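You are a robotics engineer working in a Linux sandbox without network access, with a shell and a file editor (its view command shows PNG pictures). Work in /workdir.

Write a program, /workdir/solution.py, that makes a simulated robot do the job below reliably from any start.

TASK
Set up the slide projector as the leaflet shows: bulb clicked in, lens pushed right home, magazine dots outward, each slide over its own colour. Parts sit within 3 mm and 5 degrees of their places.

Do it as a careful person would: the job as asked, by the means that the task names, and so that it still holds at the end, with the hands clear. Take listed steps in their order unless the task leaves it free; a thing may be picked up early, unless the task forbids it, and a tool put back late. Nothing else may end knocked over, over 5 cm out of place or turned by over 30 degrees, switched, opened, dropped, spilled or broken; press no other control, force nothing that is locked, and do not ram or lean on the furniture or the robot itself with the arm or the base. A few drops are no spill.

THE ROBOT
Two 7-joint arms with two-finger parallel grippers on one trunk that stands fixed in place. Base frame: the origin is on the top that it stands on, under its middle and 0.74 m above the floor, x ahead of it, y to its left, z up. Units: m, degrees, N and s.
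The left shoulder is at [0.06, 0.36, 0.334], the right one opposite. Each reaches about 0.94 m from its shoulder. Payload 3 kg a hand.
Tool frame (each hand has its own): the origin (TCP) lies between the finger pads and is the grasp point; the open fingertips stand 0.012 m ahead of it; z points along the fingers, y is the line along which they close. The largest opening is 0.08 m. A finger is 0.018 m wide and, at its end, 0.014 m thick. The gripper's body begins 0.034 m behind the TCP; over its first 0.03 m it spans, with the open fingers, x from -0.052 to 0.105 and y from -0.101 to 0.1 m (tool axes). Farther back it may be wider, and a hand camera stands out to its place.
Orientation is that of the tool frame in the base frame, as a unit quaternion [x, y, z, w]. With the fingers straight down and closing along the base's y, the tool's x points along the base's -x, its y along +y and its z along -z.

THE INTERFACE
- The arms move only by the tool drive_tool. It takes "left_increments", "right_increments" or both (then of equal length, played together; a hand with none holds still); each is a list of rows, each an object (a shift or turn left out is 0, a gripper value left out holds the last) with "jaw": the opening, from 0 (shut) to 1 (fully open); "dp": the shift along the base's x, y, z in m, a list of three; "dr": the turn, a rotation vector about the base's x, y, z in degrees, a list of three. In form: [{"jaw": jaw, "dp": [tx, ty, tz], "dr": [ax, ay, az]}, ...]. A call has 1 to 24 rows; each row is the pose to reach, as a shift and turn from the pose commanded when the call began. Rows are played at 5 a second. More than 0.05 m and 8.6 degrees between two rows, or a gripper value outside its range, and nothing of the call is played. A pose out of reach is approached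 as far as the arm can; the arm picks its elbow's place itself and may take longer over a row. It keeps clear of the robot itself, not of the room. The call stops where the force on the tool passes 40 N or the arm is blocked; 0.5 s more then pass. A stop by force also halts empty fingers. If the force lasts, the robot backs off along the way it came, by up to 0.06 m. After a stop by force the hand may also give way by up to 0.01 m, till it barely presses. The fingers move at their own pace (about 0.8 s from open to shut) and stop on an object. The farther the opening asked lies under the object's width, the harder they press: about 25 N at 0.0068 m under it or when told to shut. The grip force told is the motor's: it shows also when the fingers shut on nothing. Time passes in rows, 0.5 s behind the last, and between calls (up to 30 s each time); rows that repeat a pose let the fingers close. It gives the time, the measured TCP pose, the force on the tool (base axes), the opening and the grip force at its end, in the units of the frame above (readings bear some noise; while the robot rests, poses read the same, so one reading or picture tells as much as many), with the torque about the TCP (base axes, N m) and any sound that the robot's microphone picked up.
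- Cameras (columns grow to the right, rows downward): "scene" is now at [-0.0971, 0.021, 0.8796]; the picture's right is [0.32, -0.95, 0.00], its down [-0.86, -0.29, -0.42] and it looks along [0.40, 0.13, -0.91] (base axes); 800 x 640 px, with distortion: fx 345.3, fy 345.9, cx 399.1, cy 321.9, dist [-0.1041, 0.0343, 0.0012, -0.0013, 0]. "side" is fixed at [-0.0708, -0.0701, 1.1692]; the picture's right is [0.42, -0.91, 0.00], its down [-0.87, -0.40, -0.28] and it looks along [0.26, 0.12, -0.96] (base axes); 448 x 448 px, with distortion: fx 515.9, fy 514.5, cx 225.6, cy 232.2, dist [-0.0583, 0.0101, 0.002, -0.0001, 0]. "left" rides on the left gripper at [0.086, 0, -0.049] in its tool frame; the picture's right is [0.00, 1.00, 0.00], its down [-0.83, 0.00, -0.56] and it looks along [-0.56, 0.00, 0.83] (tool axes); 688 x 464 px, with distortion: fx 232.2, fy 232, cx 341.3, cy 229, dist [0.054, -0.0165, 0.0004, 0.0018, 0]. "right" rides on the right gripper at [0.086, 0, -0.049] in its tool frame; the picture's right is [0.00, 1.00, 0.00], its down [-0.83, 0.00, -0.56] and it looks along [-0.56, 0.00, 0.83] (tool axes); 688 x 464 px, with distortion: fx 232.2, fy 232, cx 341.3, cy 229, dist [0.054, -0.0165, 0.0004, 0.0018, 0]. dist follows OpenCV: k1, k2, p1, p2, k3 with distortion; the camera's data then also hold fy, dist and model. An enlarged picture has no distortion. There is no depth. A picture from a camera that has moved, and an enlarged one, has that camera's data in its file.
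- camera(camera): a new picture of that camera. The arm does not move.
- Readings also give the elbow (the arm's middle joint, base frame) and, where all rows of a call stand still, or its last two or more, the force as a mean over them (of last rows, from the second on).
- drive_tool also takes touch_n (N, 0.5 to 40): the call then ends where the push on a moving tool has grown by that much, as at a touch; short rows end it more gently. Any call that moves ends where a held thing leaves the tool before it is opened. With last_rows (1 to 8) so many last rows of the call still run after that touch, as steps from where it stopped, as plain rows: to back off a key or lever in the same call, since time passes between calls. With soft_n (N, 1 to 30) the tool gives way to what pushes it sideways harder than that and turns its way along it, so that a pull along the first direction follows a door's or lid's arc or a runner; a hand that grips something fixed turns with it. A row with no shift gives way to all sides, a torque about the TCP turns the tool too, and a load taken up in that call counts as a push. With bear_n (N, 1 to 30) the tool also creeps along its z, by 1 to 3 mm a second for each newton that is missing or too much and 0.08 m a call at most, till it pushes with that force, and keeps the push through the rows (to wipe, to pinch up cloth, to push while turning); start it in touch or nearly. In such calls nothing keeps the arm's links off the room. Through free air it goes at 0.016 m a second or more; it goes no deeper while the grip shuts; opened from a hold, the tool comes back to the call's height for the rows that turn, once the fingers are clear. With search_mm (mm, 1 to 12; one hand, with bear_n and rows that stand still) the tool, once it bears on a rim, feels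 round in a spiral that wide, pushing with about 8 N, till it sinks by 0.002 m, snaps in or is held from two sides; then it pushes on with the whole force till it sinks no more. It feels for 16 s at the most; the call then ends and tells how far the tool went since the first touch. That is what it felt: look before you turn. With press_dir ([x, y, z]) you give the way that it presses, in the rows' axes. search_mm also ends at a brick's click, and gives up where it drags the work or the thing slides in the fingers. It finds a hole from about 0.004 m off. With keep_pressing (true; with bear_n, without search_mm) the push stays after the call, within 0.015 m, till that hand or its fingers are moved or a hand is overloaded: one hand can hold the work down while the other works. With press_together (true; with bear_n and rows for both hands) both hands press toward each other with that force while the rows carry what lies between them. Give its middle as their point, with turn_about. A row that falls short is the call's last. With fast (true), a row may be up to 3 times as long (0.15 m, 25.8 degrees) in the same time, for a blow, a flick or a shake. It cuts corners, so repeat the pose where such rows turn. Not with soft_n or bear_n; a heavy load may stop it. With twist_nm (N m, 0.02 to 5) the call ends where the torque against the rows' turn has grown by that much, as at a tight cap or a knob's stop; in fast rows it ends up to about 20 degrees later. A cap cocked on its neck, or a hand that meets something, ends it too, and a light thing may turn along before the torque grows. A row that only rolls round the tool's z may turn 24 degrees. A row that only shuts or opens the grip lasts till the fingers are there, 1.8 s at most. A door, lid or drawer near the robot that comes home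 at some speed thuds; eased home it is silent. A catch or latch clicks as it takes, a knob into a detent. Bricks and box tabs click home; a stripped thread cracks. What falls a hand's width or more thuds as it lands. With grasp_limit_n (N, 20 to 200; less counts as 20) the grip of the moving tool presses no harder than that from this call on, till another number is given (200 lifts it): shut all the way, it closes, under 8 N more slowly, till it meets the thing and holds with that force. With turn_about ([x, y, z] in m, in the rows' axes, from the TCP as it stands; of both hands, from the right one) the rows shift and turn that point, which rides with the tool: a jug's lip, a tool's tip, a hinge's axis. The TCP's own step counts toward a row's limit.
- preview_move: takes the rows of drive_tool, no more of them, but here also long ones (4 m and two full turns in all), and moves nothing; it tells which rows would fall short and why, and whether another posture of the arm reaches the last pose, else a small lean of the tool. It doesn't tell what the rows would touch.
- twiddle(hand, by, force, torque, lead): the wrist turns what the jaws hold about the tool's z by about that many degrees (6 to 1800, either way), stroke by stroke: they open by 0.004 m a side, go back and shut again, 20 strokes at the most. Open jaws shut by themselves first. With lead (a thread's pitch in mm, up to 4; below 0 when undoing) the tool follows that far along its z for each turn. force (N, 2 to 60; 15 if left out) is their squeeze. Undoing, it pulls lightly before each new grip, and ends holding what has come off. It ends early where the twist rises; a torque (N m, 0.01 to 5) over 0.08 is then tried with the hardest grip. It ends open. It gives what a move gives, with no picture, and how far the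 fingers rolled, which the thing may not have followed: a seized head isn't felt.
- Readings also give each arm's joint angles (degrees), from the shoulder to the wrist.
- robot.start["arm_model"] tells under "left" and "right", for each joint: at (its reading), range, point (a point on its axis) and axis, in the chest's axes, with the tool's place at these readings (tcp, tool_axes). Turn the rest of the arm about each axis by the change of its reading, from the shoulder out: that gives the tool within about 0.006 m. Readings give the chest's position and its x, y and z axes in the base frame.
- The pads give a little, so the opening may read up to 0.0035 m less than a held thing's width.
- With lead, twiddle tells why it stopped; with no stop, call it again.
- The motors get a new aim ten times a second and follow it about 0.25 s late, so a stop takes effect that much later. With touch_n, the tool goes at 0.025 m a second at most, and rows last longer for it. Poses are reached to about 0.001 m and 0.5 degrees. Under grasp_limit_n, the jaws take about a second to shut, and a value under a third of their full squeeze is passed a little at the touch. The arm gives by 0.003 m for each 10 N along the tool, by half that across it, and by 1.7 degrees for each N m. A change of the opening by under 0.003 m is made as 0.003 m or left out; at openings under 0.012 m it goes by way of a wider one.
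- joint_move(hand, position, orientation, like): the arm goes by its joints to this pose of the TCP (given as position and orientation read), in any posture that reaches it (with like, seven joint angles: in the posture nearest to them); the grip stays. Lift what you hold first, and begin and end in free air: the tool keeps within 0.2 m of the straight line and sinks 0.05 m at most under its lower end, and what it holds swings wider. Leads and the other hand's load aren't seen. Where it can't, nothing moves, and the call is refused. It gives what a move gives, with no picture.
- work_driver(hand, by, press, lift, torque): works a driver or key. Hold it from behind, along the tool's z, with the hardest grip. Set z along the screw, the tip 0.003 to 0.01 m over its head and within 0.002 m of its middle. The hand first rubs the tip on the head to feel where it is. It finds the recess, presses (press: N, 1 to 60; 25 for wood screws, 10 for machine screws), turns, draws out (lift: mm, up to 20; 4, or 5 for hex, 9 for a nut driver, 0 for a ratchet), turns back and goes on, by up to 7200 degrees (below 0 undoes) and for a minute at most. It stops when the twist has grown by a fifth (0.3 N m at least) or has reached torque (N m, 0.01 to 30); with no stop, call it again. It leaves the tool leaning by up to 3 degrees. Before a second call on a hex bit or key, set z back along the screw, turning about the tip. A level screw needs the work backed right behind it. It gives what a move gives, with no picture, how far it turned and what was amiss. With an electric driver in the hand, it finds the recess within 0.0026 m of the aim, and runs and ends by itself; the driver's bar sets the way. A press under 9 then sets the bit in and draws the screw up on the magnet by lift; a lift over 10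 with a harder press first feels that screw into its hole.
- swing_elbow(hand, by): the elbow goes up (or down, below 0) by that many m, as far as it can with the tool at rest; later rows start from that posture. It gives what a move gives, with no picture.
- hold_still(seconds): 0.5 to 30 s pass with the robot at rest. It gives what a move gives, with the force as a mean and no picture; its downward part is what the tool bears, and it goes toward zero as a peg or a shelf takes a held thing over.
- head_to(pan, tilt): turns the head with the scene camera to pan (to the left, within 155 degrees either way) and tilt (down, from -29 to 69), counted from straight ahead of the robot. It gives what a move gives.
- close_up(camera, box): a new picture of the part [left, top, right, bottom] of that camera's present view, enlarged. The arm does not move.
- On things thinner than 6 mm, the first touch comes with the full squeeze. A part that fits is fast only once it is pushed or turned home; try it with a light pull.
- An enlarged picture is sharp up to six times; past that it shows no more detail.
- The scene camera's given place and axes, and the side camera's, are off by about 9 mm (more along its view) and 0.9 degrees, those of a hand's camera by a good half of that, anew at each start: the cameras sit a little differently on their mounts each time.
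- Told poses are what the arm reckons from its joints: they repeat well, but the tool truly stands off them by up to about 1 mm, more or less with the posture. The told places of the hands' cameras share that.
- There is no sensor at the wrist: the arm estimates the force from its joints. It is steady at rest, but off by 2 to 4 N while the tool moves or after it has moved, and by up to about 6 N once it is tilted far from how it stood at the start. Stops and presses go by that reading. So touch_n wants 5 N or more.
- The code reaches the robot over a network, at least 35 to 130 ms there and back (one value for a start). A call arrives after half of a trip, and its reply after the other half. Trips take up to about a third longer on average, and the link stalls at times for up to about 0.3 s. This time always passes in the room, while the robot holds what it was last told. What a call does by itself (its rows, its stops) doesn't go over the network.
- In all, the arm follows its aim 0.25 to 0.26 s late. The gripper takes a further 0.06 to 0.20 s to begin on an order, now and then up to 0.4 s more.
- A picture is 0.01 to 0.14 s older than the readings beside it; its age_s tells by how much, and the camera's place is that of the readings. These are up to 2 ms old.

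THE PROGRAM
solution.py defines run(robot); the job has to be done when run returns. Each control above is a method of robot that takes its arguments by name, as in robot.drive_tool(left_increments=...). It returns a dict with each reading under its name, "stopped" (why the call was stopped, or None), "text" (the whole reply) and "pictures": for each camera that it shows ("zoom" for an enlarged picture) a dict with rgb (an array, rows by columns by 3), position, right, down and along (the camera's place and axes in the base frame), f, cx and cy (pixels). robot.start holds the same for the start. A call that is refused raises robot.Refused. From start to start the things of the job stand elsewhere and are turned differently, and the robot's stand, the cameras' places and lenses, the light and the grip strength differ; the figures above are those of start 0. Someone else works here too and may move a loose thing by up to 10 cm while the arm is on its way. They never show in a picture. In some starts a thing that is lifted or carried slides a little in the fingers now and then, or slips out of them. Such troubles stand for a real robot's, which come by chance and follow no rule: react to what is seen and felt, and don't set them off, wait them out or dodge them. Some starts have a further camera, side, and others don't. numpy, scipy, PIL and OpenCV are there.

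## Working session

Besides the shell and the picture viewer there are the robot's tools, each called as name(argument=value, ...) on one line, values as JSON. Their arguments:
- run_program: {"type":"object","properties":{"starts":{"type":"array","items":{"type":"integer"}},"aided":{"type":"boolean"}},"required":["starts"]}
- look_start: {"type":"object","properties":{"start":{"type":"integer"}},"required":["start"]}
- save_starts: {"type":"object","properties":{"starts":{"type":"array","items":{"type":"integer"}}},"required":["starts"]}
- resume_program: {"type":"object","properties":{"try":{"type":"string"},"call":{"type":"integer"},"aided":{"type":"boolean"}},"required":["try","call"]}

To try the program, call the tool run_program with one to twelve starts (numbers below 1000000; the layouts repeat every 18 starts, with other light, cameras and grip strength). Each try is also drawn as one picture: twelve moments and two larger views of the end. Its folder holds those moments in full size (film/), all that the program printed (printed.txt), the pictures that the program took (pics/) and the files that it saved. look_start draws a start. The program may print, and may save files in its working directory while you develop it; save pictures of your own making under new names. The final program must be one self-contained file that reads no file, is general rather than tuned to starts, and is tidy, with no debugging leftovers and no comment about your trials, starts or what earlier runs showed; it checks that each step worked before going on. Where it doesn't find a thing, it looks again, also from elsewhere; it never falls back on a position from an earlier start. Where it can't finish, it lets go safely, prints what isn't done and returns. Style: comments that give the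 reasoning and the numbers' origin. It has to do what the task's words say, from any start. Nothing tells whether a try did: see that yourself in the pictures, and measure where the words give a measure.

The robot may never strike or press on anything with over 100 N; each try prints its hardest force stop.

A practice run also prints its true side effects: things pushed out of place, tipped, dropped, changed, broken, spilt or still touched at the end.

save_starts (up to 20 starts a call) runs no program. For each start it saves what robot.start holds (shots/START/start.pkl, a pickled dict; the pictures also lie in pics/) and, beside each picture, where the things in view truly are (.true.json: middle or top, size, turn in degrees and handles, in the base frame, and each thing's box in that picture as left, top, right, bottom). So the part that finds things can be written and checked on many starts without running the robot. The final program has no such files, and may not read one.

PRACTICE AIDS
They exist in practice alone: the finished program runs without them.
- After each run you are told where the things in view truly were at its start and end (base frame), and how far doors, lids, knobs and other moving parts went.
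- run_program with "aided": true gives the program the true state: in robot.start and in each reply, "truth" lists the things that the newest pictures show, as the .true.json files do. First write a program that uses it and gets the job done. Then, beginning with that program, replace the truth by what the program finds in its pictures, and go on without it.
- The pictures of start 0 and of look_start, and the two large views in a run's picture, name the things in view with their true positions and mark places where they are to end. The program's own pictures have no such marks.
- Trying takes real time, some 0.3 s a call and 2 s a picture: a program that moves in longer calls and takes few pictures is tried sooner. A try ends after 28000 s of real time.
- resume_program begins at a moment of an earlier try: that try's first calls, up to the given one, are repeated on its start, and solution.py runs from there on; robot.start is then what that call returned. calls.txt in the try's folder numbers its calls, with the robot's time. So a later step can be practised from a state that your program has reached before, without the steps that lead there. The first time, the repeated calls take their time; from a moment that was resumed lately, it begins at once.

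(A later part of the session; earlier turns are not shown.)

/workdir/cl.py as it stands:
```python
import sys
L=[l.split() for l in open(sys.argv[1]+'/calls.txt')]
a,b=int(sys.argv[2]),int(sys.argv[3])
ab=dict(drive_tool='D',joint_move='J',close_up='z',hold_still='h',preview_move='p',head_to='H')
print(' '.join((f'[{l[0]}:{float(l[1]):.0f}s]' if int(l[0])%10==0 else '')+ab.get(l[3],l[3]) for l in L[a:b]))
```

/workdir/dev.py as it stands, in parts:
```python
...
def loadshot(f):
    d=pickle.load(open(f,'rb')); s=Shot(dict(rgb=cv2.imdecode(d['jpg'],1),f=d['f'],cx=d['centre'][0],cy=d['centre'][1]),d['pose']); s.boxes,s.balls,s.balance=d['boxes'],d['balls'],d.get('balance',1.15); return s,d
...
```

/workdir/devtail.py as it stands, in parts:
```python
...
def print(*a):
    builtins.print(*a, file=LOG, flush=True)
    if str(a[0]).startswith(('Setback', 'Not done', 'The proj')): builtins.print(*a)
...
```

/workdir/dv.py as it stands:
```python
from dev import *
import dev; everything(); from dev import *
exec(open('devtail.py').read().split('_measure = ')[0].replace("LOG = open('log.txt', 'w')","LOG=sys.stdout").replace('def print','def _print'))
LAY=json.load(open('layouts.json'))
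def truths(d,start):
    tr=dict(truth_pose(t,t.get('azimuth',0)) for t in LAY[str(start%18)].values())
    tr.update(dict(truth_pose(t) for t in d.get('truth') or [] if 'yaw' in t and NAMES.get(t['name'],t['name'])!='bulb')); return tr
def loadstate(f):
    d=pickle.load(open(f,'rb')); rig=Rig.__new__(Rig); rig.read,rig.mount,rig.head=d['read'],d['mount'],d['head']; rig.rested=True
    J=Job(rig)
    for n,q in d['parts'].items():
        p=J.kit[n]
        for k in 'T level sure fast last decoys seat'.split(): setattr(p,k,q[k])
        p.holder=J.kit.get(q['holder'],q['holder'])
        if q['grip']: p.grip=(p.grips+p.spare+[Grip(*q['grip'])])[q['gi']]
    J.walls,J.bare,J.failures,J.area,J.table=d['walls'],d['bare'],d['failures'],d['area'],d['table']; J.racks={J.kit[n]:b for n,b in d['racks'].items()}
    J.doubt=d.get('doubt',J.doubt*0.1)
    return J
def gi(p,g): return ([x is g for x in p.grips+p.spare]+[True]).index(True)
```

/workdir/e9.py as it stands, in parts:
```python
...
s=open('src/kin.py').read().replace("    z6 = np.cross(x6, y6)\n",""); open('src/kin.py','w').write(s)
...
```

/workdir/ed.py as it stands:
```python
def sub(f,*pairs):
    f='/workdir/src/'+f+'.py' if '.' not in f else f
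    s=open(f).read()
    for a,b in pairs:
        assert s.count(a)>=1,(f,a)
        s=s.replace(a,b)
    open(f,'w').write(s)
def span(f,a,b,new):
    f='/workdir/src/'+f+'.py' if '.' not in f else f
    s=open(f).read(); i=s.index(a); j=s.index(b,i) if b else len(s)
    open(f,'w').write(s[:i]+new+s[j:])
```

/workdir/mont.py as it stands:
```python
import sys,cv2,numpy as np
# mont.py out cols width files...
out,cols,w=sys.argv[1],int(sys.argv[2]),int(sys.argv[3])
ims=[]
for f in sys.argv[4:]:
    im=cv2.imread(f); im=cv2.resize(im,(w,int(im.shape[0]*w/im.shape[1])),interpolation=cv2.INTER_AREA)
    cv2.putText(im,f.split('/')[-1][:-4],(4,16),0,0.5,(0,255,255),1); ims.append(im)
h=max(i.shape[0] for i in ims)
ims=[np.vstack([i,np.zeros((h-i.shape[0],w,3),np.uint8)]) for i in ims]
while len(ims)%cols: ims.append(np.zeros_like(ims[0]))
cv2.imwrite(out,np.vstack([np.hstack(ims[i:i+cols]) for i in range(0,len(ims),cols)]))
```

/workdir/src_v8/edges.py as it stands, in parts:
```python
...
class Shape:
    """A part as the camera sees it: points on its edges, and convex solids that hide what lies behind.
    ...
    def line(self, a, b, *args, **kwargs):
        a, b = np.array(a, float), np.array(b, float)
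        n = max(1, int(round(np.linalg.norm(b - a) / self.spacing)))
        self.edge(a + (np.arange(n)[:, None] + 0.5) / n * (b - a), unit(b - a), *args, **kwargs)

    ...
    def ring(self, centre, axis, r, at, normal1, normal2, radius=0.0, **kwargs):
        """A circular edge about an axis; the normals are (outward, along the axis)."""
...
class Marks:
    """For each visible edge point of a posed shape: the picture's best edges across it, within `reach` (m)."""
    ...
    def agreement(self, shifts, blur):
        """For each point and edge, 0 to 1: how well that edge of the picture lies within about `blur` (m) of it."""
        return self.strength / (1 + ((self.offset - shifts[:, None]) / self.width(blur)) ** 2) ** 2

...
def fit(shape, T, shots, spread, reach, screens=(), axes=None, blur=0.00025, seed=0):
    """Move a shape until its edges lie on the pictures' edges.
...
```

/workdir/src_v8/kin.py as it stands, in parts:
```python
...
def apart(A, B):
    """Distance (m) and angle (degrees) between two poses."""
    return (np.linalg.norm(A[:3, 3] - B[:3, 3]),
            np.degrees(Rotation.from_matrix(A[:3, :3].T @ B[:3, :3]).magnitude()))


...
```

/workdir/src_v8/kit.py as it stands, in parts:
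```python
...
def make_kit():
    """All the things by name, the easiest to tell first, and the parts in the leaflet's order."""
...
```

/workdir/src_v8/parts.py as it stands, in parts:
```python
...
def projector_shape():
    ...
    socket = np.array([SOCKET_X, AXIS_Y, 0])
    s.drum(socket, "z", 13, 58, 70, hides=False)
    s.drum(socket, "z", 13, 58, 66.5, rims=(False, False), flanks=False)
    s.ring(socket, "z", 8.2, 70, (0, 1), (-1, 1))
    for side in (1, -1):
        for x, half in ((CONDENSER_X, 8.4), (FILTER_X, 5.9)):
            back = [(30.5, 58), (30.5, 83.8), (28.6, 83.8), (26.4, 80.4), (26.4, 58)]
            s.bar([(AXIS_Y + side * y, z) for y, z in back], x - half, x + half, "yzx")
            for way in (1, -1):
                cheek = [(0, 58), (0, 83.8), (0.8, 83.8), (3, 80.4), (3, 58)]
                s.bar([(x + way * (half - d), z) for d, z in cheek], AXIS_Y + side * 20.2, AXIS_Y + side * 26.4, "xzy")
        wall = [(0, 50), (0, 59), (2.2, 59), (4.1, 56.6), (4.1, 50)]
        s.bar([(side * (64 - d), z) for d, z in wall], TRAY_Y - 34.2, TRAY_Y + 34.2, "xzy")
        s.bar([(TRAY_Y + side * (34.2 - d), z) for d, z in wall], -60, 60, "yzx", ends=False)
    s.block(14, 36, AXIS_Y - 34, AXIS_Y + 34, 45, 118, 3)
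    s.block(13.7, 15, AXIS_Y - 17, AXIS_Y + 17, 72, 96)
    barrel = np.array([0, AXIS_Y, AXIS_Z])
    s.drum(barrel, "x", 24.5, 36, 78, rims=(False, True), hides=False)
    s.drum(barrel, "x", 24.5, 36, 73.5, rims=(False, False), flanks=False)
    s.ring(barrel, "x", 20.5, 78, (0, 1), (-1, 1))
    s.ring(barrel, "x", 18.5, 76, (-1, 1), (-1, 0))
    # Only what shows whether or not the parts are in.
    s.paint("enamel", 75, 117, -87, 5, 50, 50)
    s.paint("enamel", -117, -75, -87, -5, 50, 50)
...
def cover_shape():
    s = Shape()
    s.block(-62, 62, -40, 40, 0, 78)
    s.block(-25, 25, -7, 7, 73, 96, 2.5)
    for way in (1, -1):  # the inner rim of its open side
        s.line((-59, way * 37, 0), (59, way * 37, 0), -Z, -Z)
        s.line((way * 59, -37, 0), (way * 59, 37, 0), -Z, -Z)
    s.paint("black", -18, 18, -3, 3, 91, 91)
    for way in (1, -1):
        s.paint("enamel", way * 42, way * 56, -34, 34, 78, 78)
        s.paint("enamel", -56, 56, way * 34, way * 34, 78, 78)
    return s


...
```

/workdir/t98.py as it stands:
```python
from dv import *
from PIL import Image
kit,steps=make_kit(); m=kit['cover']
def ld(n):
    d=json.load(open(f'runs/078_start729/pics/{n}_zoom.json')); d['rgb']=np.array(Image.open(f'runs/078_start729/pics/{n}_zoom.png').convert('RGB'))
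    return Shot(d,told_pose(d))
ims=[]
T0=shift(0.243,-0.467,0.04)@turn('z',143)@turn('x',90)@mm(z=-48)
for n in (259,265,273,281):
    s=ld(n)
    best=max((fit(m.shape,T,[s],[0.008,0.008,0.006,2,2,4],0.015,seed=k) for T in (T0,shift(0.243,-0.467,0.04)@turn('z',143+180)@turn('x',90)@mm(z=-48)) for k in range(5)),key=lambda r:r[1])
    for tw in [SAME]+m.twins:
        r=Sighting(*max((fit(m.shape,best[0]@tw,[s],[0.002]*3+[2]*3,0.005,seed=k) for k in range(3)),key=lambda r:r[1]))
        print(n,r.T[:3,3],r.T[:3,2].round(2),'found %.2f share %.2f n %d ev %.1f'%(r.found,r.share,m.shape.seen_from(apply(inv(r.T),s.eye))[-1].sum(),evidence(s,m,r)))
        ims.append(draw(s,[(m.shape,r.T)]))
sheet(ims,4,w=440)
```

View /workdir/v/a.png

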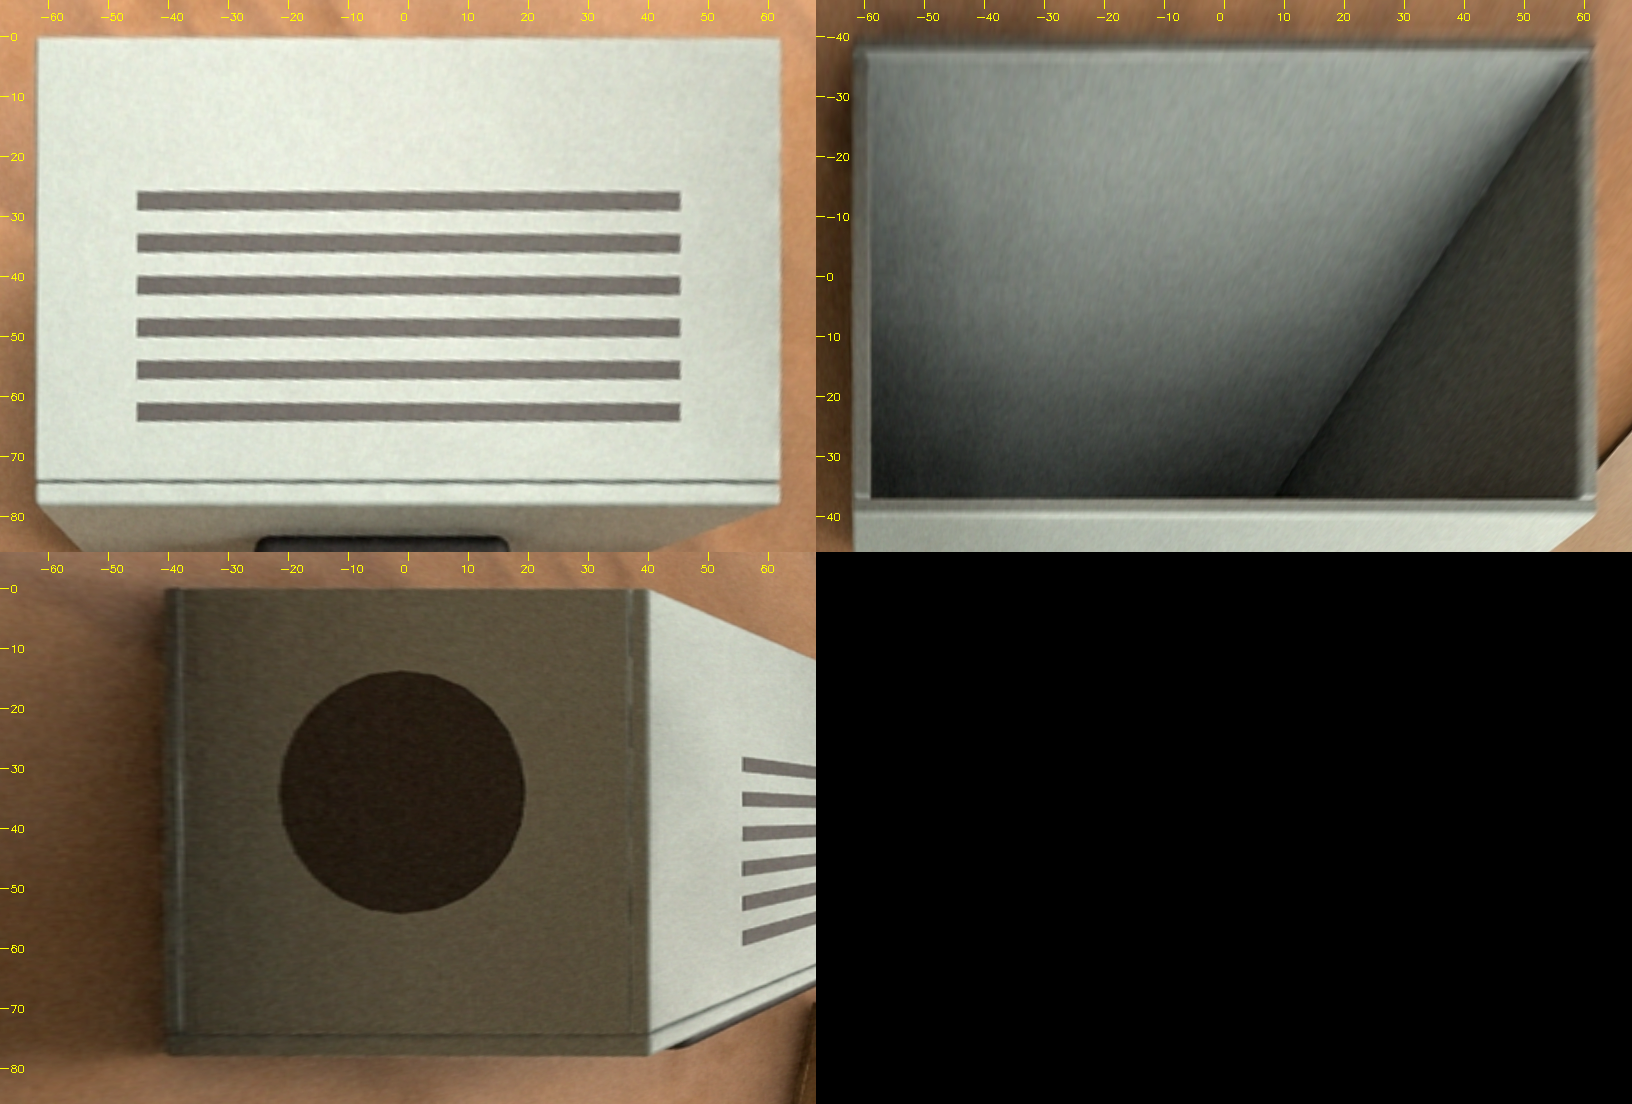

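```bash
cd /workdir && python3 - <<'E'
from ed import *
sub('parts',("""    for way in (1, -1):  # the inner rim of its open side
        s.line((-59, way * 37, 0), (59, way * 37, 0), -Z, -Z)
        s.line((way * 59, -37, 0), (way * 59, 37, 0), -Z, -Z)
""","""    for way in (1, -1):
        # The inner rim of its open side, the outer edges of its vents, and its ports tell which way up it is.
        s.line((-59, way * 37, 0), (59, way * 37, 0), -Z, -way * Y, outline=True)
        s.line((way * 59, -37, 0), (way * 59, 37, 0), -Z, -way * X, outline=True)
        for z in (26, 64):
            s.line((-45, way * 40, z), (45, way * 40, z), way * Y, way * Y, printed=True)
        s.ring(34 * Z, "x", 20, way * 62, (0, way), (0, way), printed=True)
"""))
E
OMP_NUM_THREADS=1 python3 t98.py
cat > t100.py <<'E'
from dv import *
kit,steps=make_kit(); m=kit['cover']
fs=sorted(glob.glob('runs/*/f*_cover.pkl'))
rng=np.random.default_rng(0); rng.shuffle(fs); R={}
n=0
for f in fs:
    try: s,d=loadshot(f)
    except KeyError: continue
    if d['who'] not in ('refine','check_hold','put_in') or d['found']<0.55: continue
    T,fo,sh=max((fit(m.shape,d['T0'],[s],d['spread'],d['reach'],d['screens'],d['axes'],seed=k) for k in range(3)),key=lambda r:r[1])
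    R.setdefault(d['who'],[]).append((d['found'],fo,*np.multiply(apart(T,d['T']),[1000,1]),f)); n+=1
    if n>=200: break
for k,v in R.items():
    a=np.array([r[:4] for r in v]); print(k,len(a),'\n',np.percentile(a,[0,5,50,95,100],axis=0))
    for r in sorted(v,key=lambda r:-r[2])[:3]: print('   ',np.round(r[:4],2),r[4])
E
OMP_NUM_THREADS=1 python3 t100.py
```

```text
259 [ 0.208 -0.503  0.035] [ 0.6  0.8 -0. ] found 0.86 share 1.00 n 403 ev 105.8
259 [ 0.231 -0.473  0.075] [ 0.  0. -1.] found 0.63 share 1.00 n 364 ev 9.5
259 [ 0.255 -0.441  0.035] [-0.6 -0.8  0. ] found 0.58 share 1.00 n 453 ev 0.0
259 [ 0.229 -0.472 -0.008] [-0.01  0.    1.  ] found 0.62 share 1.00 n 347 ev 6.4
265 [ 0.22  -0.499  0.038] [0.59 0.8  0.01] found 0.73 share 1.00 n 493 ev 64.3
265 [ 0.244 -0.468  0.077] [ 0.01  0.02 -1.  ] found 0.57 share 1.00 n 530 ev 0.0
265 [ 0.267 -0.436  0.039] [-0.6  -0.8  -0.03] found 0.67 share 1.00 n 444 ev 29.4
265 [ 0.244 -0.466 -0.001] [-0.01 -0.02  1.  ] found 0.61 share 1.00 n 476 ev 6.4
273 [ 0.211 -0.513  0.037] [ 0.6   0.8  -0.01] found 0.80 share 1.00 n 444 ev 88.1
273 [ 0.233 -0.482  0.076] [ 0.01 -0.   -1.  ] found 0.49 share 1.00 n 530 ev 0.0
273 [ 0.257 -0.45   0.037] [-0.6  -0.8   0.01] found 0.52 share 1.00 n 530 ev 0.0
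273 [ 0.234 -0.482 -0.002] [-0.01  0.    1.  ] found 0.50 share 1.00 n 476 ev 0.0
281 [ 0.213 -0.503  0.032] [0.6 0.8 0. ] found 0.77 share 1.00 n 497 ev 86.0
281 [ 0.235 -0.471  0.069] [ 0. -0. -1.] found 0.55 share 1.00 n 421 ev 0.0
281 [ 0.26  -0.441  0.032] [-0.6 -0.8 -0. ] found 0.55 share 1.00 n 499 ev 0.0
281 [ 0.235 -0.471 -0.009] [-0.01  0.    1.  ] found 0.57 share 1.00 n 442 ev 0.0
check_hold 92 
 [[0.622 0.584 0.01  0.007]
 [0.688 0.654 0.017 0.011]
 [0.759 0.735 0.043 0.034]
 [0.871 0.858 0.109 0.155]
 [0.916 0.904 3.316 0.689]]
    [0.91 0.9  3.32 0.69] runs/057_start433/f081_cover.pkl
    [0.7  0.67 0.3  0.3 ] runs/044_start219/f033_cover.pkl
    [0.79 0.75 0.12 0.07] runs/031_start3/f030_cover.pkl
put_in 34 
 [[0.671 0.661 0.019 0.006]
 [0.727 0.717 0.024 0.012]
 [0.799 0.777 0.049 0.031]
 [0.873 0.865 0.192 0.104]
 [0.908 0.907 0.204 0.117]]
    [0.8  0.79 0.2  0.11] runs/076_start626/f043_cover.pkl
    [0.77 0.75 0.2  0.12] runs/031_start17/f041_cover.pkl
    [0.75 0.73 0.19 0.1 ] runs/030_start14/f043_cover.pkl
refine 74 
 [[0.577 0.449 0.012 0.011]
 [0.627 0.565 0.02  0.017]
 [0.832 0.777 0.193 0.152]
 [0.938 0.923 2.03  0.494]
 [0.951 0.934 9.355 2.975]]
    [0.66 0.45 9.35 0.21] runs/061_start515/f018_cover.pkl
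    [0.79 0.6  6.46 2.98] runs/056_start428/f120_cover.pkl
    [0.58 0.7  4.76 0.41] runs/056_start428/f115_cover.pkl
```

```bash
cd /workdir && cat > t101.py <<'E'
from dv import *
fs=sorted(glob.glob('runs/*/f*_cover.pkl'))
rng=np.random.default_rng(0); rng.shuffle(fs); D=[]
for f in fs:
    try: s,d=loadshot(f)
    except KeyError: continue
    if d['who'] in ('refine','check_hold') and d['found']>0.8: D.append((s,d))
    if len(D)>=70: break
def score(sh):
    t=0;n=0
    for s,d in D:
        m=Marks(sh,d['T'],s,0.001,d['screens'])
        if len(m.index): t+=m.agreement(np.zeros(len(m.index)),0.0005).max(1).sum(); n+=len(m.index)
    return round(t/max(n,1),2)
for at in (62,62.3,62.6,63):
    row=[]
    for r in (19.6,19.8,20,20.2):
        s=Shape()
        for way in (1,-1): s.ring(34*Z,'x',r,way*at,(0,way),(0,way),printed=True)
        row.append(score(s))
    print('port',at,row)
for z0 in (26,29,61,64,74.3):
  for at in (40,40.3,40.6):
    row=[]
    for dz in (-0.3,0,0.3):
        s=Shape()
        for way in (1,-1): s.line((-45,way*at,z0+dz),(45,way*at,z0+dz),way*Y,way*Y,printed=True)
        row.append(score(s))
    print('vent',z0,at,row)
E
OMP_NUM_THREADS=1 python3 t101.py; python3 mont.py v/a.png 3 500 runs/061_start515/f018_cover.jpg runs/056_start428/f120_cover.jpg runs/056_start428/f115_cover.jpg
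```

```text
port 62 [np.float64(0.54), np.float64(0.59), np.float64(0.55), np.float64(0.48)]
port 62.3 [np.float64(0.49), np.float64(0.73), np.float64(0.85), np.float64(0.78)]
port 62.6 [np.float64(0.55), np.float64(0.72), np.float64(0.77), np.float64(0.68)]
port 63 [np.float64(0.45), np.float64(0.41), np.float64(0.36), np.float64(0.32)]
vent 26 40 [np.float64(0.62), np.float64(0.42), np.float64(0.22)]
vent 26 40.3 [np.float64(0.56), np.float64(0.67), np.float64(0.54)]
vent 26 40.6 [np.float64(0.26), np.float64(0.45), np.float64(0.65)]
vent 29 40 [np.float64(0.7), np.float64(0.6), np.float64(0.34)]
vent 29 40.3 [np.float64(0.43), np.float64(0.64), np.float64(0.69)]
vent 29 40.6 [np.float64(0.19), np.float64(0.31), np.float64(0.53)]
vent 61 40 [np.float64(0.49), np.float64(0.63), np.float64(0.52)]
vent 61 40.3 [np.float64(0.33), np.float64(0.47), np.float64(0.59)]
vent 61 40.6 [np.float64(0.19), np.float64(0.27), np.float64(0.39)]
vent 64 40 [np.float64(0.34), np.float64(0.55), np.float64(0.67)]
vent 64 40.3 [np.float64(0.19), np.float64(0.37), np.float64(0.54)]
vent 64 40.6 [np.float64(0.15), np.float64(0.2), np.float64(0.3)]
vent 74.3 40 [np.float64(0.4), np.float64(0.32), np.float64(0.45)]
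vent 74.3 40.3 [np.float64(0.49), np.float64(0.4), np.float64(0.32)]
vent 74.3 40.6 [np.float64(0.33), np.float64(0.45), np.float64(0.37)]
```

View /workdir/v/a.png

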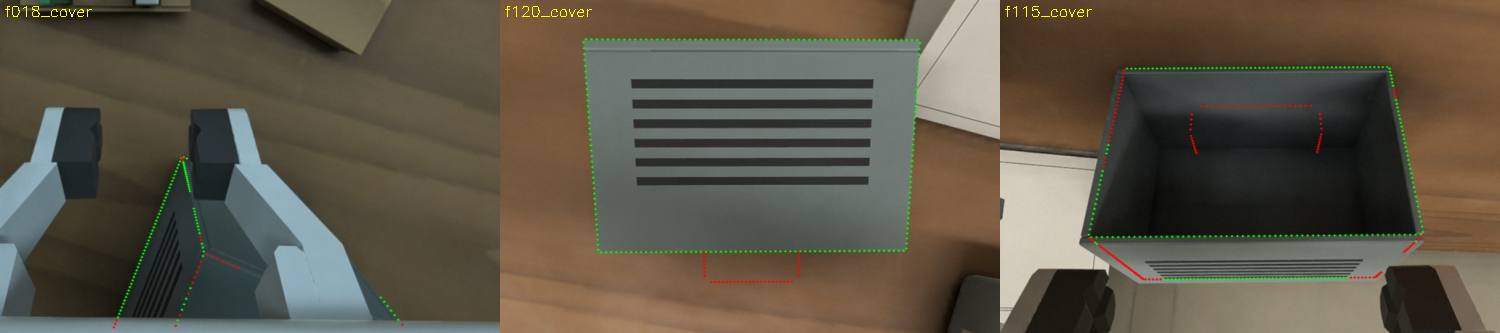

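```bash
cd /workdir && python3 - <<'E'
from ed import *
sub('parts',("""        for z in (26, 64):
            s.line((-45, way * 40, z), (45, way * 40, z), way * Y, way * Y, printed=True)
        s.ring(34 * Z, "x", 20, way * 62, (0, way), (0, way), printed=True)
""","""        for z in (25.9, 64.4):
            s.line((-45, way * 40.2, z), (45, way * 40.2, z), way * Y, way * Y, printed=True)
        s.ring(34 * Z, "x", 20, way * 62.4, (0, way), (0, way), printed=True)
"""))
E
OMP_NUM_THREADS=1 python3 t98.py;  OMP_NUM_THREADS=1 python3 t100.py; python3 cl.py runs/078_start731 170 330 | cut -c1-1200; cd runs/078_start731/pics; ls *_zoom.png | awk -F_ '$1>=190 && $1<=420' | tr '\n' ' '
```

```text
259 [ 0.208 -0.503  0.035] [ 0.6  0.8 -0. ] found 0.83 share 1.00 n 403 ev 94.1
259 [ 0.231 -0.473  0.075] [ 0.  0. -1.] found 0.63 share 1.00 n 364 ev 9.3
259 [ 0.255 -0.441  0.035] [-0.6 -0.8  0. ] found 0.58 share 1.00 n 453 ev 0.0
259 [ 0.229 -0.472 -0.008] [-0.01  0.    1.  ] found 0.62 share 1.00 n 347 ev 7.4
265 [ 0.22  -0.499  0.038] [0.59 0.8  0.01] found 0.78 share 1.00 n 493 ev 88.2
265 [ 0.244 -0.468  0.077] [ 0.01  0.02 -1.  ] found 0.57 share 1.00 n 530 ev 0.0
265 [ 0.266 -0.437  0.039] [-0.6  -0.8  -0.01] found 0.62 share 1.00 n 445 ev 8.1
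265 [ 0.244 -0.466 -0.001] [-0.01 -0.02  1.  ] found 0.61 share 1.00 n 476 ev 5.9
273 [ 0.211 -0.513  0.038] [ 0.6   0.8  -0.01] found 0.81 share 1.00 n 445 ev 95.6
273 [ 0.233 -0.482  0.076] [ 0.01 -0.   -1.  ] found 0.48 share 1.00 n 530 ev 0.0
273 [ 0.257 -0.45   0.037] [-0.6  -0.8   0.01] found 0.52 share 1.00 n 530 ev 0.0
273 [ 0.234 -0.482 -0.002] [-0.01  0.    1.  ] found 0.51 share 1.00 n 476 ev 0.0
281 [ 0.213 -0.503  0.031] [0.6 0.8 0. ] found 0.86 share 1.00 n 497 ev 126.7
281 [ 0.235 -0.471  0.069] [ 0. -0. -1.] found 0.56 share 1.00 n 421 ev 0.0
281 [ 0.26  -0.441  0.032] [-0.6 -0.8 -0. ] found 0.55 share 1.00 n 499 ev 0.0
281 [ 0.235 -0.471 -0.009] [-0.  0.  1.] found 0.57 share 1.00 n 442 ev 0.0
check_hold 92 
 [[0.622 0.624 0.005 0.007]
 [0.688 0.664 0.017 0.011]
 [0.759 0.741 0.043 0.039]
 [0.871 0.858 0.118 0.101]
 [0.916 0.955 0.888 0.298]]
    [0.91 0.96 0.89 0.05] runs/057_start433/f081_cover.pkl
    [0.7  0.67 0.3  0.3 ] runs/044_start219/f033_cover.pkl
    [0.62 0.62 0.18 0.21] runs/031_start0/f036_cover.pkl
put_in 34 
 [[0.671 0.661 0.019 0.01 ]
 [0.727 0.717 0.024 0.012]
 [0.799 0.784 0.048 0.031]
 [0.873 0.865 0.192 0.104]
 [0.908 0.907 0.204 0.117]]
    [0.8  0.79 0.2  0.11] runs/076_start626/f043_cover.pkl
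    [0.77 0.75 0.2  0.12] runs/031_start17/f041_cover.pkl
    [0.75 0.73 0.19 0.1 ] runs/030_start14/f043_cover.pkl
refine 74 
 [[0.577 0.45  0.017 0.011]
 [0.627 0.559 0.024 0.019]
 [0.832 0.8   0.183 0.139]
 [0.938 0.923 0.788 0.479]
 [0.951 0.934 9.355 0.895]]
    [0.66 0.45 9.35 0.21] runs/061_start515/f018_cover.pkl
    [0.58 0.7  4.76 0.41] runs/056_start428/f115_cover.pkl
    [0.63 0.46 4.03 0.22] runs/045_start241/f056_cover.pkl
J p h z D D D D h [180:288s]J J J p h D J J p h [190:300s]z D D D D D h J J J [200:319s]p h J J D p h z D D [210:333s]D D D h z J J J J J [220:349s]J p h z z D h z z D [230:362s]D D D h z z D J p h [240:374s]z D D D D h z J J p [250:388s]h z z D h z z D D D [260:403s]D D h z z J D h z D [270:417s]J J p h z D D D D h [280:429s]z J h J J J h z z z [290:440s]z J J J D h z J h z [300:464s]J h z J J h z J h z [310:484s]J J J J D h z J h z [320:506s]J J J J J h z J J h [330:523s]z
190_zoom.png 196_zoom.png 197_zoom.png 204_zoom.png 221_zoom.png 240_zoom.png 247_zoom.png 257_zoom.png 258_zoom.png 261_zoom.png 262_zoom.png 269_zoom.png 270_zoom.png 275_zoom.png 282_zoom.png 287_zoom.png 288_zoom.png 291_zoom.png 292_zoom.png 300_zoom.png 301_zoom.png 305_zoom.png 311_zoom.png 318_zoom.png 325_zoom.png 326_zoom.png 327_zoom.png 328_zoom.png 335_zoom.png 338_zoom.png 341_zoom.png 345_zoom.png 349_zoom.png 356_zoom.png 360_zoom.png 367_zoom.png 371_zoom.png 375_zoom.png 381_zoom.png 384_zoom.png 389_zoom.png 390_zoom.png 391_zoom.png 392_zoom.png 396_zoom.png 399_zoom.png 402_zoom.png 408_zoom.png 413_zoom.png 419_zoom.png 
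```

View /workdir/runs/078_start731/film.png

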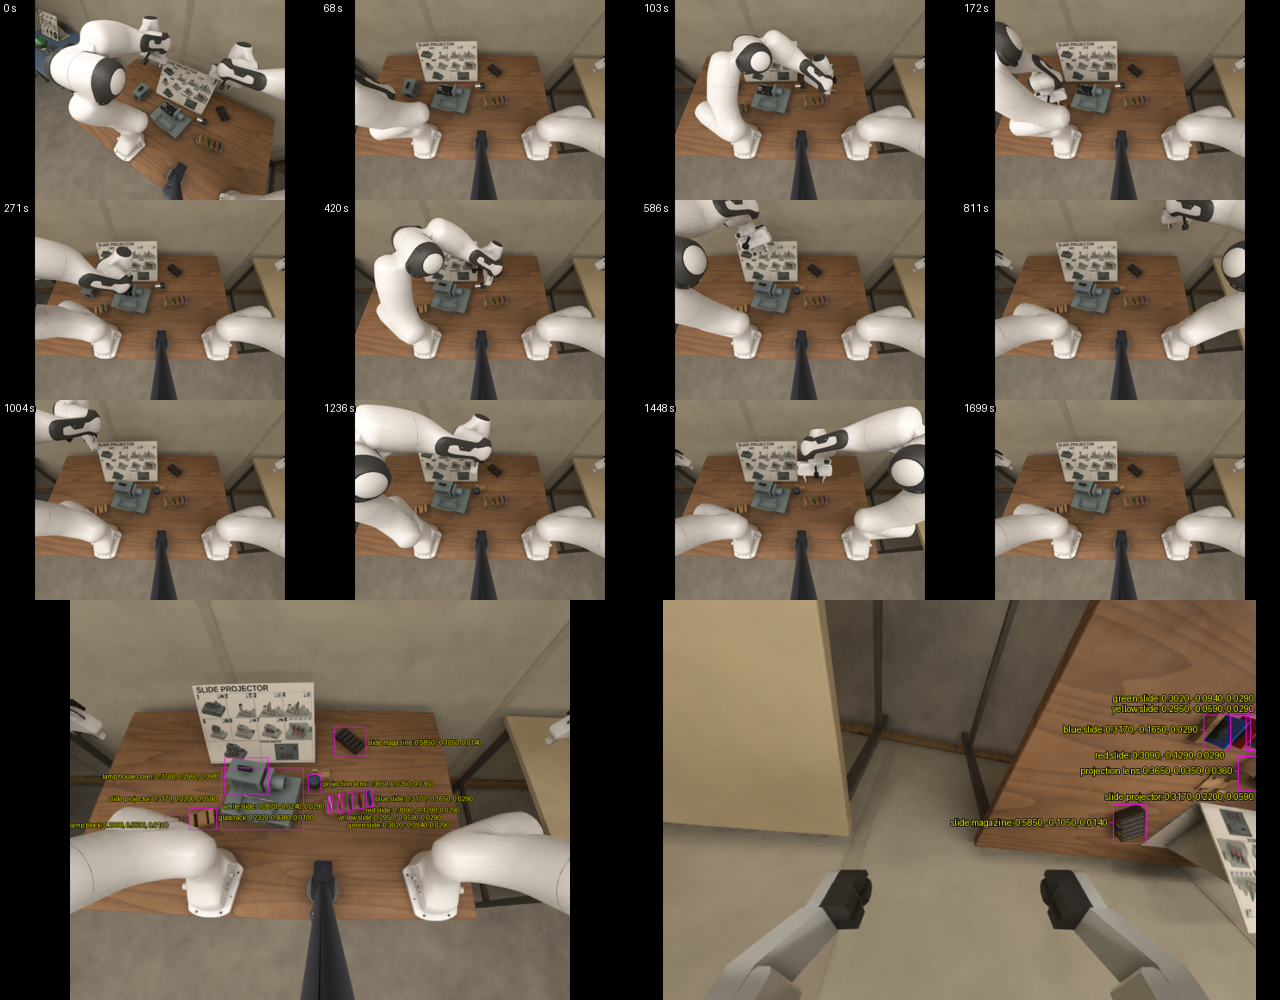

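```bash
cd /workdir/runs/078_start731/pics; python3 ../../../mont.py ../../../v/a.png 4 450 311_zoom.png 318_zoom.png 327_zoom.png 335_zoom.png 338_zoom.png 341_zoom.png 345_zoom.png 349_zoom.png 356_zoom.png 360_zoom.png 396_zoom.png 399_zoom.png; cat ../../../src/search.py
```

```text
# ---------------------------------------------------------------- finding things by their colours
WOOD = np.float32([140, 98, 66])  # each picture is balanced so that the table shows this colour
# Brightness, warmth and greenness of each colour in such pictures, and how widely each of them scatters.
PAINTS = {"wood": (4.65, 0.69, 0.02, 0.35, 0.13, 0.05), "pine": (4.95, 0.64, 0.045, 0.18, 0.1, 0.05),
          "hole": (4.1, 0.65, 0.03, 0.35, 0.25, 0.08), "enamel": (4.9, 0.03, 0.04, 0.35, 0.12, 0.06),
          "black": (4.1, 0.17, 0, 0.3, 0.2, 0.06), "steel": (5.15, 0.2, 0.01, 0.55, 0.18, 0.06),
          "glass": (4.67, 0.25, 0.015, 0.45, 0.22, 0.06), "brass": (4.45, 1.08, 0.22, 0.6, 0.35, 0.12),
          "grey": (4.95, 0.26, 0.03, 0.4, 0.13, 0.06), "jade": (4.55, 0.03, 0.37, 0.4, 0.17, 0.13),
          "red": (4.35, 1.2, -0.42, 0.5, 0.35, 0.18), "white": (5.3, 0.23, 0.01, 0.35, 0.15, 0.06),
          "blue": (4.5, -0.6, -0.15, 0.5, 0.4, 0.15), "yellow": (4.8, 1.3, 0.36, 0.5, 0.4, 0.16),
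          "green": (4.4, 0.22, 0.5, 0.5, 0.2, 0.18), "lining": (4.5, 0.03, 0.04, 0.7, 0.15, 0.06)}
VIVID = ("red", "blue", "yellow", "green", "brass")  # close to, these look purer still
RIVALS = {"green": "jade", "jade": "green", "white": "grey", "grey": "white"}  # these are easily mistaken
BALL = unit([v for v in itertools.product((-1, 0, 1), repeat=3) if any(v)])  # points all round a unit ball


def white_balance(picture):
    """Gains that undo a camera's colour cast. The table lies ahead of the robot, and little on it is warmer than its wood."""
    shot, points = Shot(picture, told_pose(picture)), np.mgrid[0.1:0.6:0.005, -0.55:0.55:0.005, :1].reshape(3, -1).T
    column, row = shot.project(points[shot.sees(points)]).astype(int).T
    if len(row) < 500:
        return 1.15  # the cameras' usual gain
    pixels = np.float32(shot.rgb[row, column])
    warmth = np.log((pixels[:, 0] + 5) / (pixels[:, 2] + 5))
    return WOOD / np.median(pixels[abs(warmth - np.percentile(warmth, 85)) < 0.15], 0)


class Colours:
    """A picture read by its colours. What the robot and the known things cover is blotted out."""

    def __init__(self, shot):
        self.shot, self.maps = shot, {}
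        rgb = np.float32(shot.rgb) * shot.balance
        pixels = rgb[::4, ::4].reshape(-1, 3)
        r, g, b = np.log(pixels + 5).T
        wood = (r - b > 0.45) & (r - b < 1.2) & (abs(g - (r + b) / 2) < 0.12)
        gain = WOOD / np.median(pixels[wood], 0) if wood.mean() > 0.03 else 1.0  # the light differs from place to place
        r, g, b = np.moveaxis(np.log(cv2.GaussianBlur(rgb, (0, 0), 0.7) * gain + 12), -1, 0)
        self.channels = np.dstack([(r + g + b) / 3, r - b, g - (r + b) / 2])
        self.glare = np.float32(0.8) * (shot.rgb.min(-1) > 245)  # metal may mirror the lamp
        self.covered = np.zeros(shot.rgb.shape[:2], np.uint8)
        self.uncover()

    def uncover(self):
        """Leave only the robot blotted out."""
        self.covered[:] = 0
        self.cover(self.shot.boxes + FRAME_BOXES)
        for *centre, radius in self.shot.balls:
            self.blot(centre + 1.15 * radius * BALL, self.covered)

    def blot(self, points, mask):
        """Mark in a mask what lies within the outline of these points."""
        if (apply(inv(self.shot.pose), points)[:, 2] > 0.01).any():
            pixels = np.clip(self.shot.project(points), -2e4, 2e4).astype(np.int32)
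            cv2.fillConvexPoly(mask, cv2.convexHull(pixels), 1)
        return mask

    def cover(self, boxes, margin=0.001):
        for T, half in boxes:
            self.blot(apply(T, SIGNS * (half + margin)), self.covered)

    def likeness(self, colour):
        """A map of how well the pixels match a colour, 0 to 1."""
        if colour not in self.maps:
            like = self.nearness(colour)
            if colour in RIVALS:
                like = like * np.minimum(like / self.nearness(RIVALS[colour]), 1)
            self.maps[colour] = np.maximum(like, self.glare) if colour in ("grey", "steel") else like
        return self.maps[colour]

    def nearness(self, colour):
        middle, scatter = np.float32(PAINTS[colour]).reshape(2, 3)
        hue, channels = middle / scatter * np.float32([0, 1, 1]), self.channels / scatter
        if colour in VIVID:
            channels[..., 1:] /= np.maximum(channels @ hue / (hue @ hue), 1)[..., None]
        return 1 / (1 + np.square(np.square(channels - middle / scatter) @ np.ones(3, np.float32)) / 3)

    def table(self):
        """Two opposite corners of the table, a little inside its edges, from the wide stretches of wood in the picture."""
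        wood = (cv2.blur(self.likeness("wood"), (9, 9)) > 0.4).astype(np.uint8)
        wood = cv2.morphologyEx(wood, cv2.MORPH_OPEN, np.ones((35, 35)))
        _, labels, sizes, _ = cv2.connectedComponentsWithStats(wood)
        wood &= (sizes[:, 4] > 0.05 * wood.sum())[labels]
        points = np.vstack([self.shot.on_level(np.argwhere(wood)[::50, ::-1], 0), *FOOT.values()])[:, :2]
        return np.maximum(points.min(0) + 0.025, [-0.03, -0.8]), np.minimum(points.max(0) - 0.025, [0.9, 0.8])

    def plain(self):
        """Where the picture shows wood with no more contrast than its grain has."""
        contrast = cv2.morphologyEx(self.channels[..., 0], cv2.MORPH_GRADIENT, np.ones((7, 7)))
        return (self.likeness("wood") > 0.3) & (contrast < 0.3) & (self.covered == 0)

    def shown(self, colour, points):
        """For each row of points, how well they show a colour. Where they are covered, that counts a little."""
        column, row = np.moveaxis(np.clip(self.shot.project(points), 0, self.shot.size - 1).round().astype(int), -1, 0)
        likeness = self.likeness(colour.split()[-1])[row, column]
        if colour.startswith("not "):
            return np.where(self.covered[row, column], np.maximum(1 - likeness, 0.7), 1 - likeness).mean(-1)
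        return np.where(self.covered[row, column], 0.2 + 0.2 * likeness, likeness).mean(-1)

    def match(self, shape, poses):
        """How well a shape shows its colours at each of these poses."""
        match = np.ones(len(poses))
        for colour, spots in shape.spots.items():
            alive = match > 0.1
            match[alive] *= self.shown(colour, spots @ poses[alive, :3, :3].transpose(0, 2, 1) + poses[alive, None, :3, 3])
        return match

    def explained(self, colour, points):
        """Of the pixels in this colour that lie in or near the outline of these points, the share inside it."""
        shows = (self.likeness(colour) > 0.3) > self.covered
        inside, near = (np.count_nonzero(self.blot(some, np.zeros_like(self.covered)) & shows)
                        for some in (points, points.mean(0) + 0.045 * BALL))
        return (inside + 10) / (near + 10)

    def candidates(self, shape, stance, area, most=5):
        """The poses in this stance, between these two corners of an area, that match best: (match, pose)."""
        def posed(places):
            poses = np.tile(SAME, (len(places), 1, 1))
            poses[:, :2, 3], poses[:, :3, :3] = places[:, :2], Rotation.from_rotvec(places[:, 2:] * Z).as_matrix()
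            return poses @ stance

        colour, key = shape.key[0], apply(stance, shape.key[1])
        size = np.linalg.norm(np.vstack(list(shape.spots.values())), axis=1).max()
        step, yaws = min(size / 10, 0.015), np.radians(np.arange(0, 360, 10))
        seeds = self.shot.on_level(np.argwhere((self.likeness(colour) > 0.4) > self.covered)[:, ::-1], key[2])[:, :2]
        seeds = seeds[((seeds > area[0]) & (seeds < area[1])).all(1)]
        cells, index, counts = np.unique(np.round(seeds / step) @ [1, 1e4], return_inverse=True, return_counts=True)
        if not len(cells):
            return []
        seeds = np.column_stack([np.bincount(index, seeds[:, i]) / counts for i in (0, 1)])
        yaws, seeds = np.tile(yaws, len(seeds)), np.repeat(seeds, len(yaws), 0)
        c, s = np.cos(yaws), np.sin(yaws)
        places = np.column_stack([seeds[:, 0] - c * key[0] + s * key[1], seeds[:, 1] - s * key[0] - c * key[1], yaws])
        match = np.concatenate([self.match(shape, posed(some)) for some in np.array_split(places, len(places) // 5000 + 1)])
        rng, found = np.random.default_rng(0), []
        while len(found) < most and match.max() > 0.14:
            best = places[np.argmax(match)]
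            match[np.linalg.norm(places[:, :2] - best[:2], axis=1) < size / 2] = 0
            for narrow in (1, 0.6, 0.3):
                tries = best + np.vstack([O, rng.normal(size=(150, 3))]) * [step, step, 0.1] * narrow
                matches = self.match(shape, posed(tries))
                best = tries[np.argsort(-matches)[:8]].mean(0)
            found.append((matches.max(), posed(best[None])[0]))
        return found

    def outlines(self, shape, stance, area, step=0.0012):
        """The same for a plate that lies flat, by the lines of its upper face alone, since metal may look any shade."""
        rows = np.vstack(shape.rows)
        points, along = apply(stance, rows[:, :3]), rows[:, 3:6] @ stance[:3, :3].T
        top = points[:, 2].max()
        upper = (points[:, 2] > top - 0.0015) & (abs(along[:, 2]) < 0.1)
        view = self.shot.on_level(self.shot.size * (SIGNS[:4, 1:] > 0), top)[:, :2]
        x, y = map(np.arange, np.maximum(area[0], view.min(0)), np.minimum(area[1], view.max(0)), [step] * 2)
        if min(len(x), len(y)) < 2:
            return []
        grid = np.stack(np.meshgrid(x, y, top), -1)[:, :, 0]
        pixels = self.shot.project(grid)
        plan = self.shot.sample(cv2.GaussianBlur(self.shot.channels, (0, 0), 0.4 * step * self.shot.f / self.shot.eye[2]), pixels)
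        # A direction is squared as a complex number, so that it doesn't matter which side of a line is brighter.
        lines = np.square((cv2.Sobel(plan, -1, 1, 0) + 1j * cv2.Sobel(plan, -1, 0, 1)) / 4).sum(-1)
        lines *= ((pixels > 0) & (pixels < self.shot.size)).all(-1) / (abs(lines) + 0.06 ** 2)
        found = []
        for yaw in np.radians(range(0, 180, 6)):
            at, way = ((some[upper, 0] + 1j * some[upper, 1]) * np.exp(1j * yaw) for some in (points / step, along))
            pattern = np.zeros((69, 69), complex)
            np.add.at(pattern, (np.int32(at.imag + 34.5), np.int32(at.real + 34.5)), -way ** 2 / len(way))
            score = sum(cv2.filter2D(np.float32(half(lines)), -1, cv2.GaussianBlur(np.float32(half(pattern)), (0, 0), 0.7),
                                     borderType=cv2.BORDER_CONSTANT) for half in (np.real, np.imag))
            found.append((score.max(), shift(*grid.reshape(-1, 3)[np.argmax(score), :2]) @ turn("z", np.degrees(yaw)) @ stance))
        return [guess for guess in sorted(found, key=lambda guess: -guess[0])[:2] if guess[0] > 0.5]  # chance gives up to a half
```

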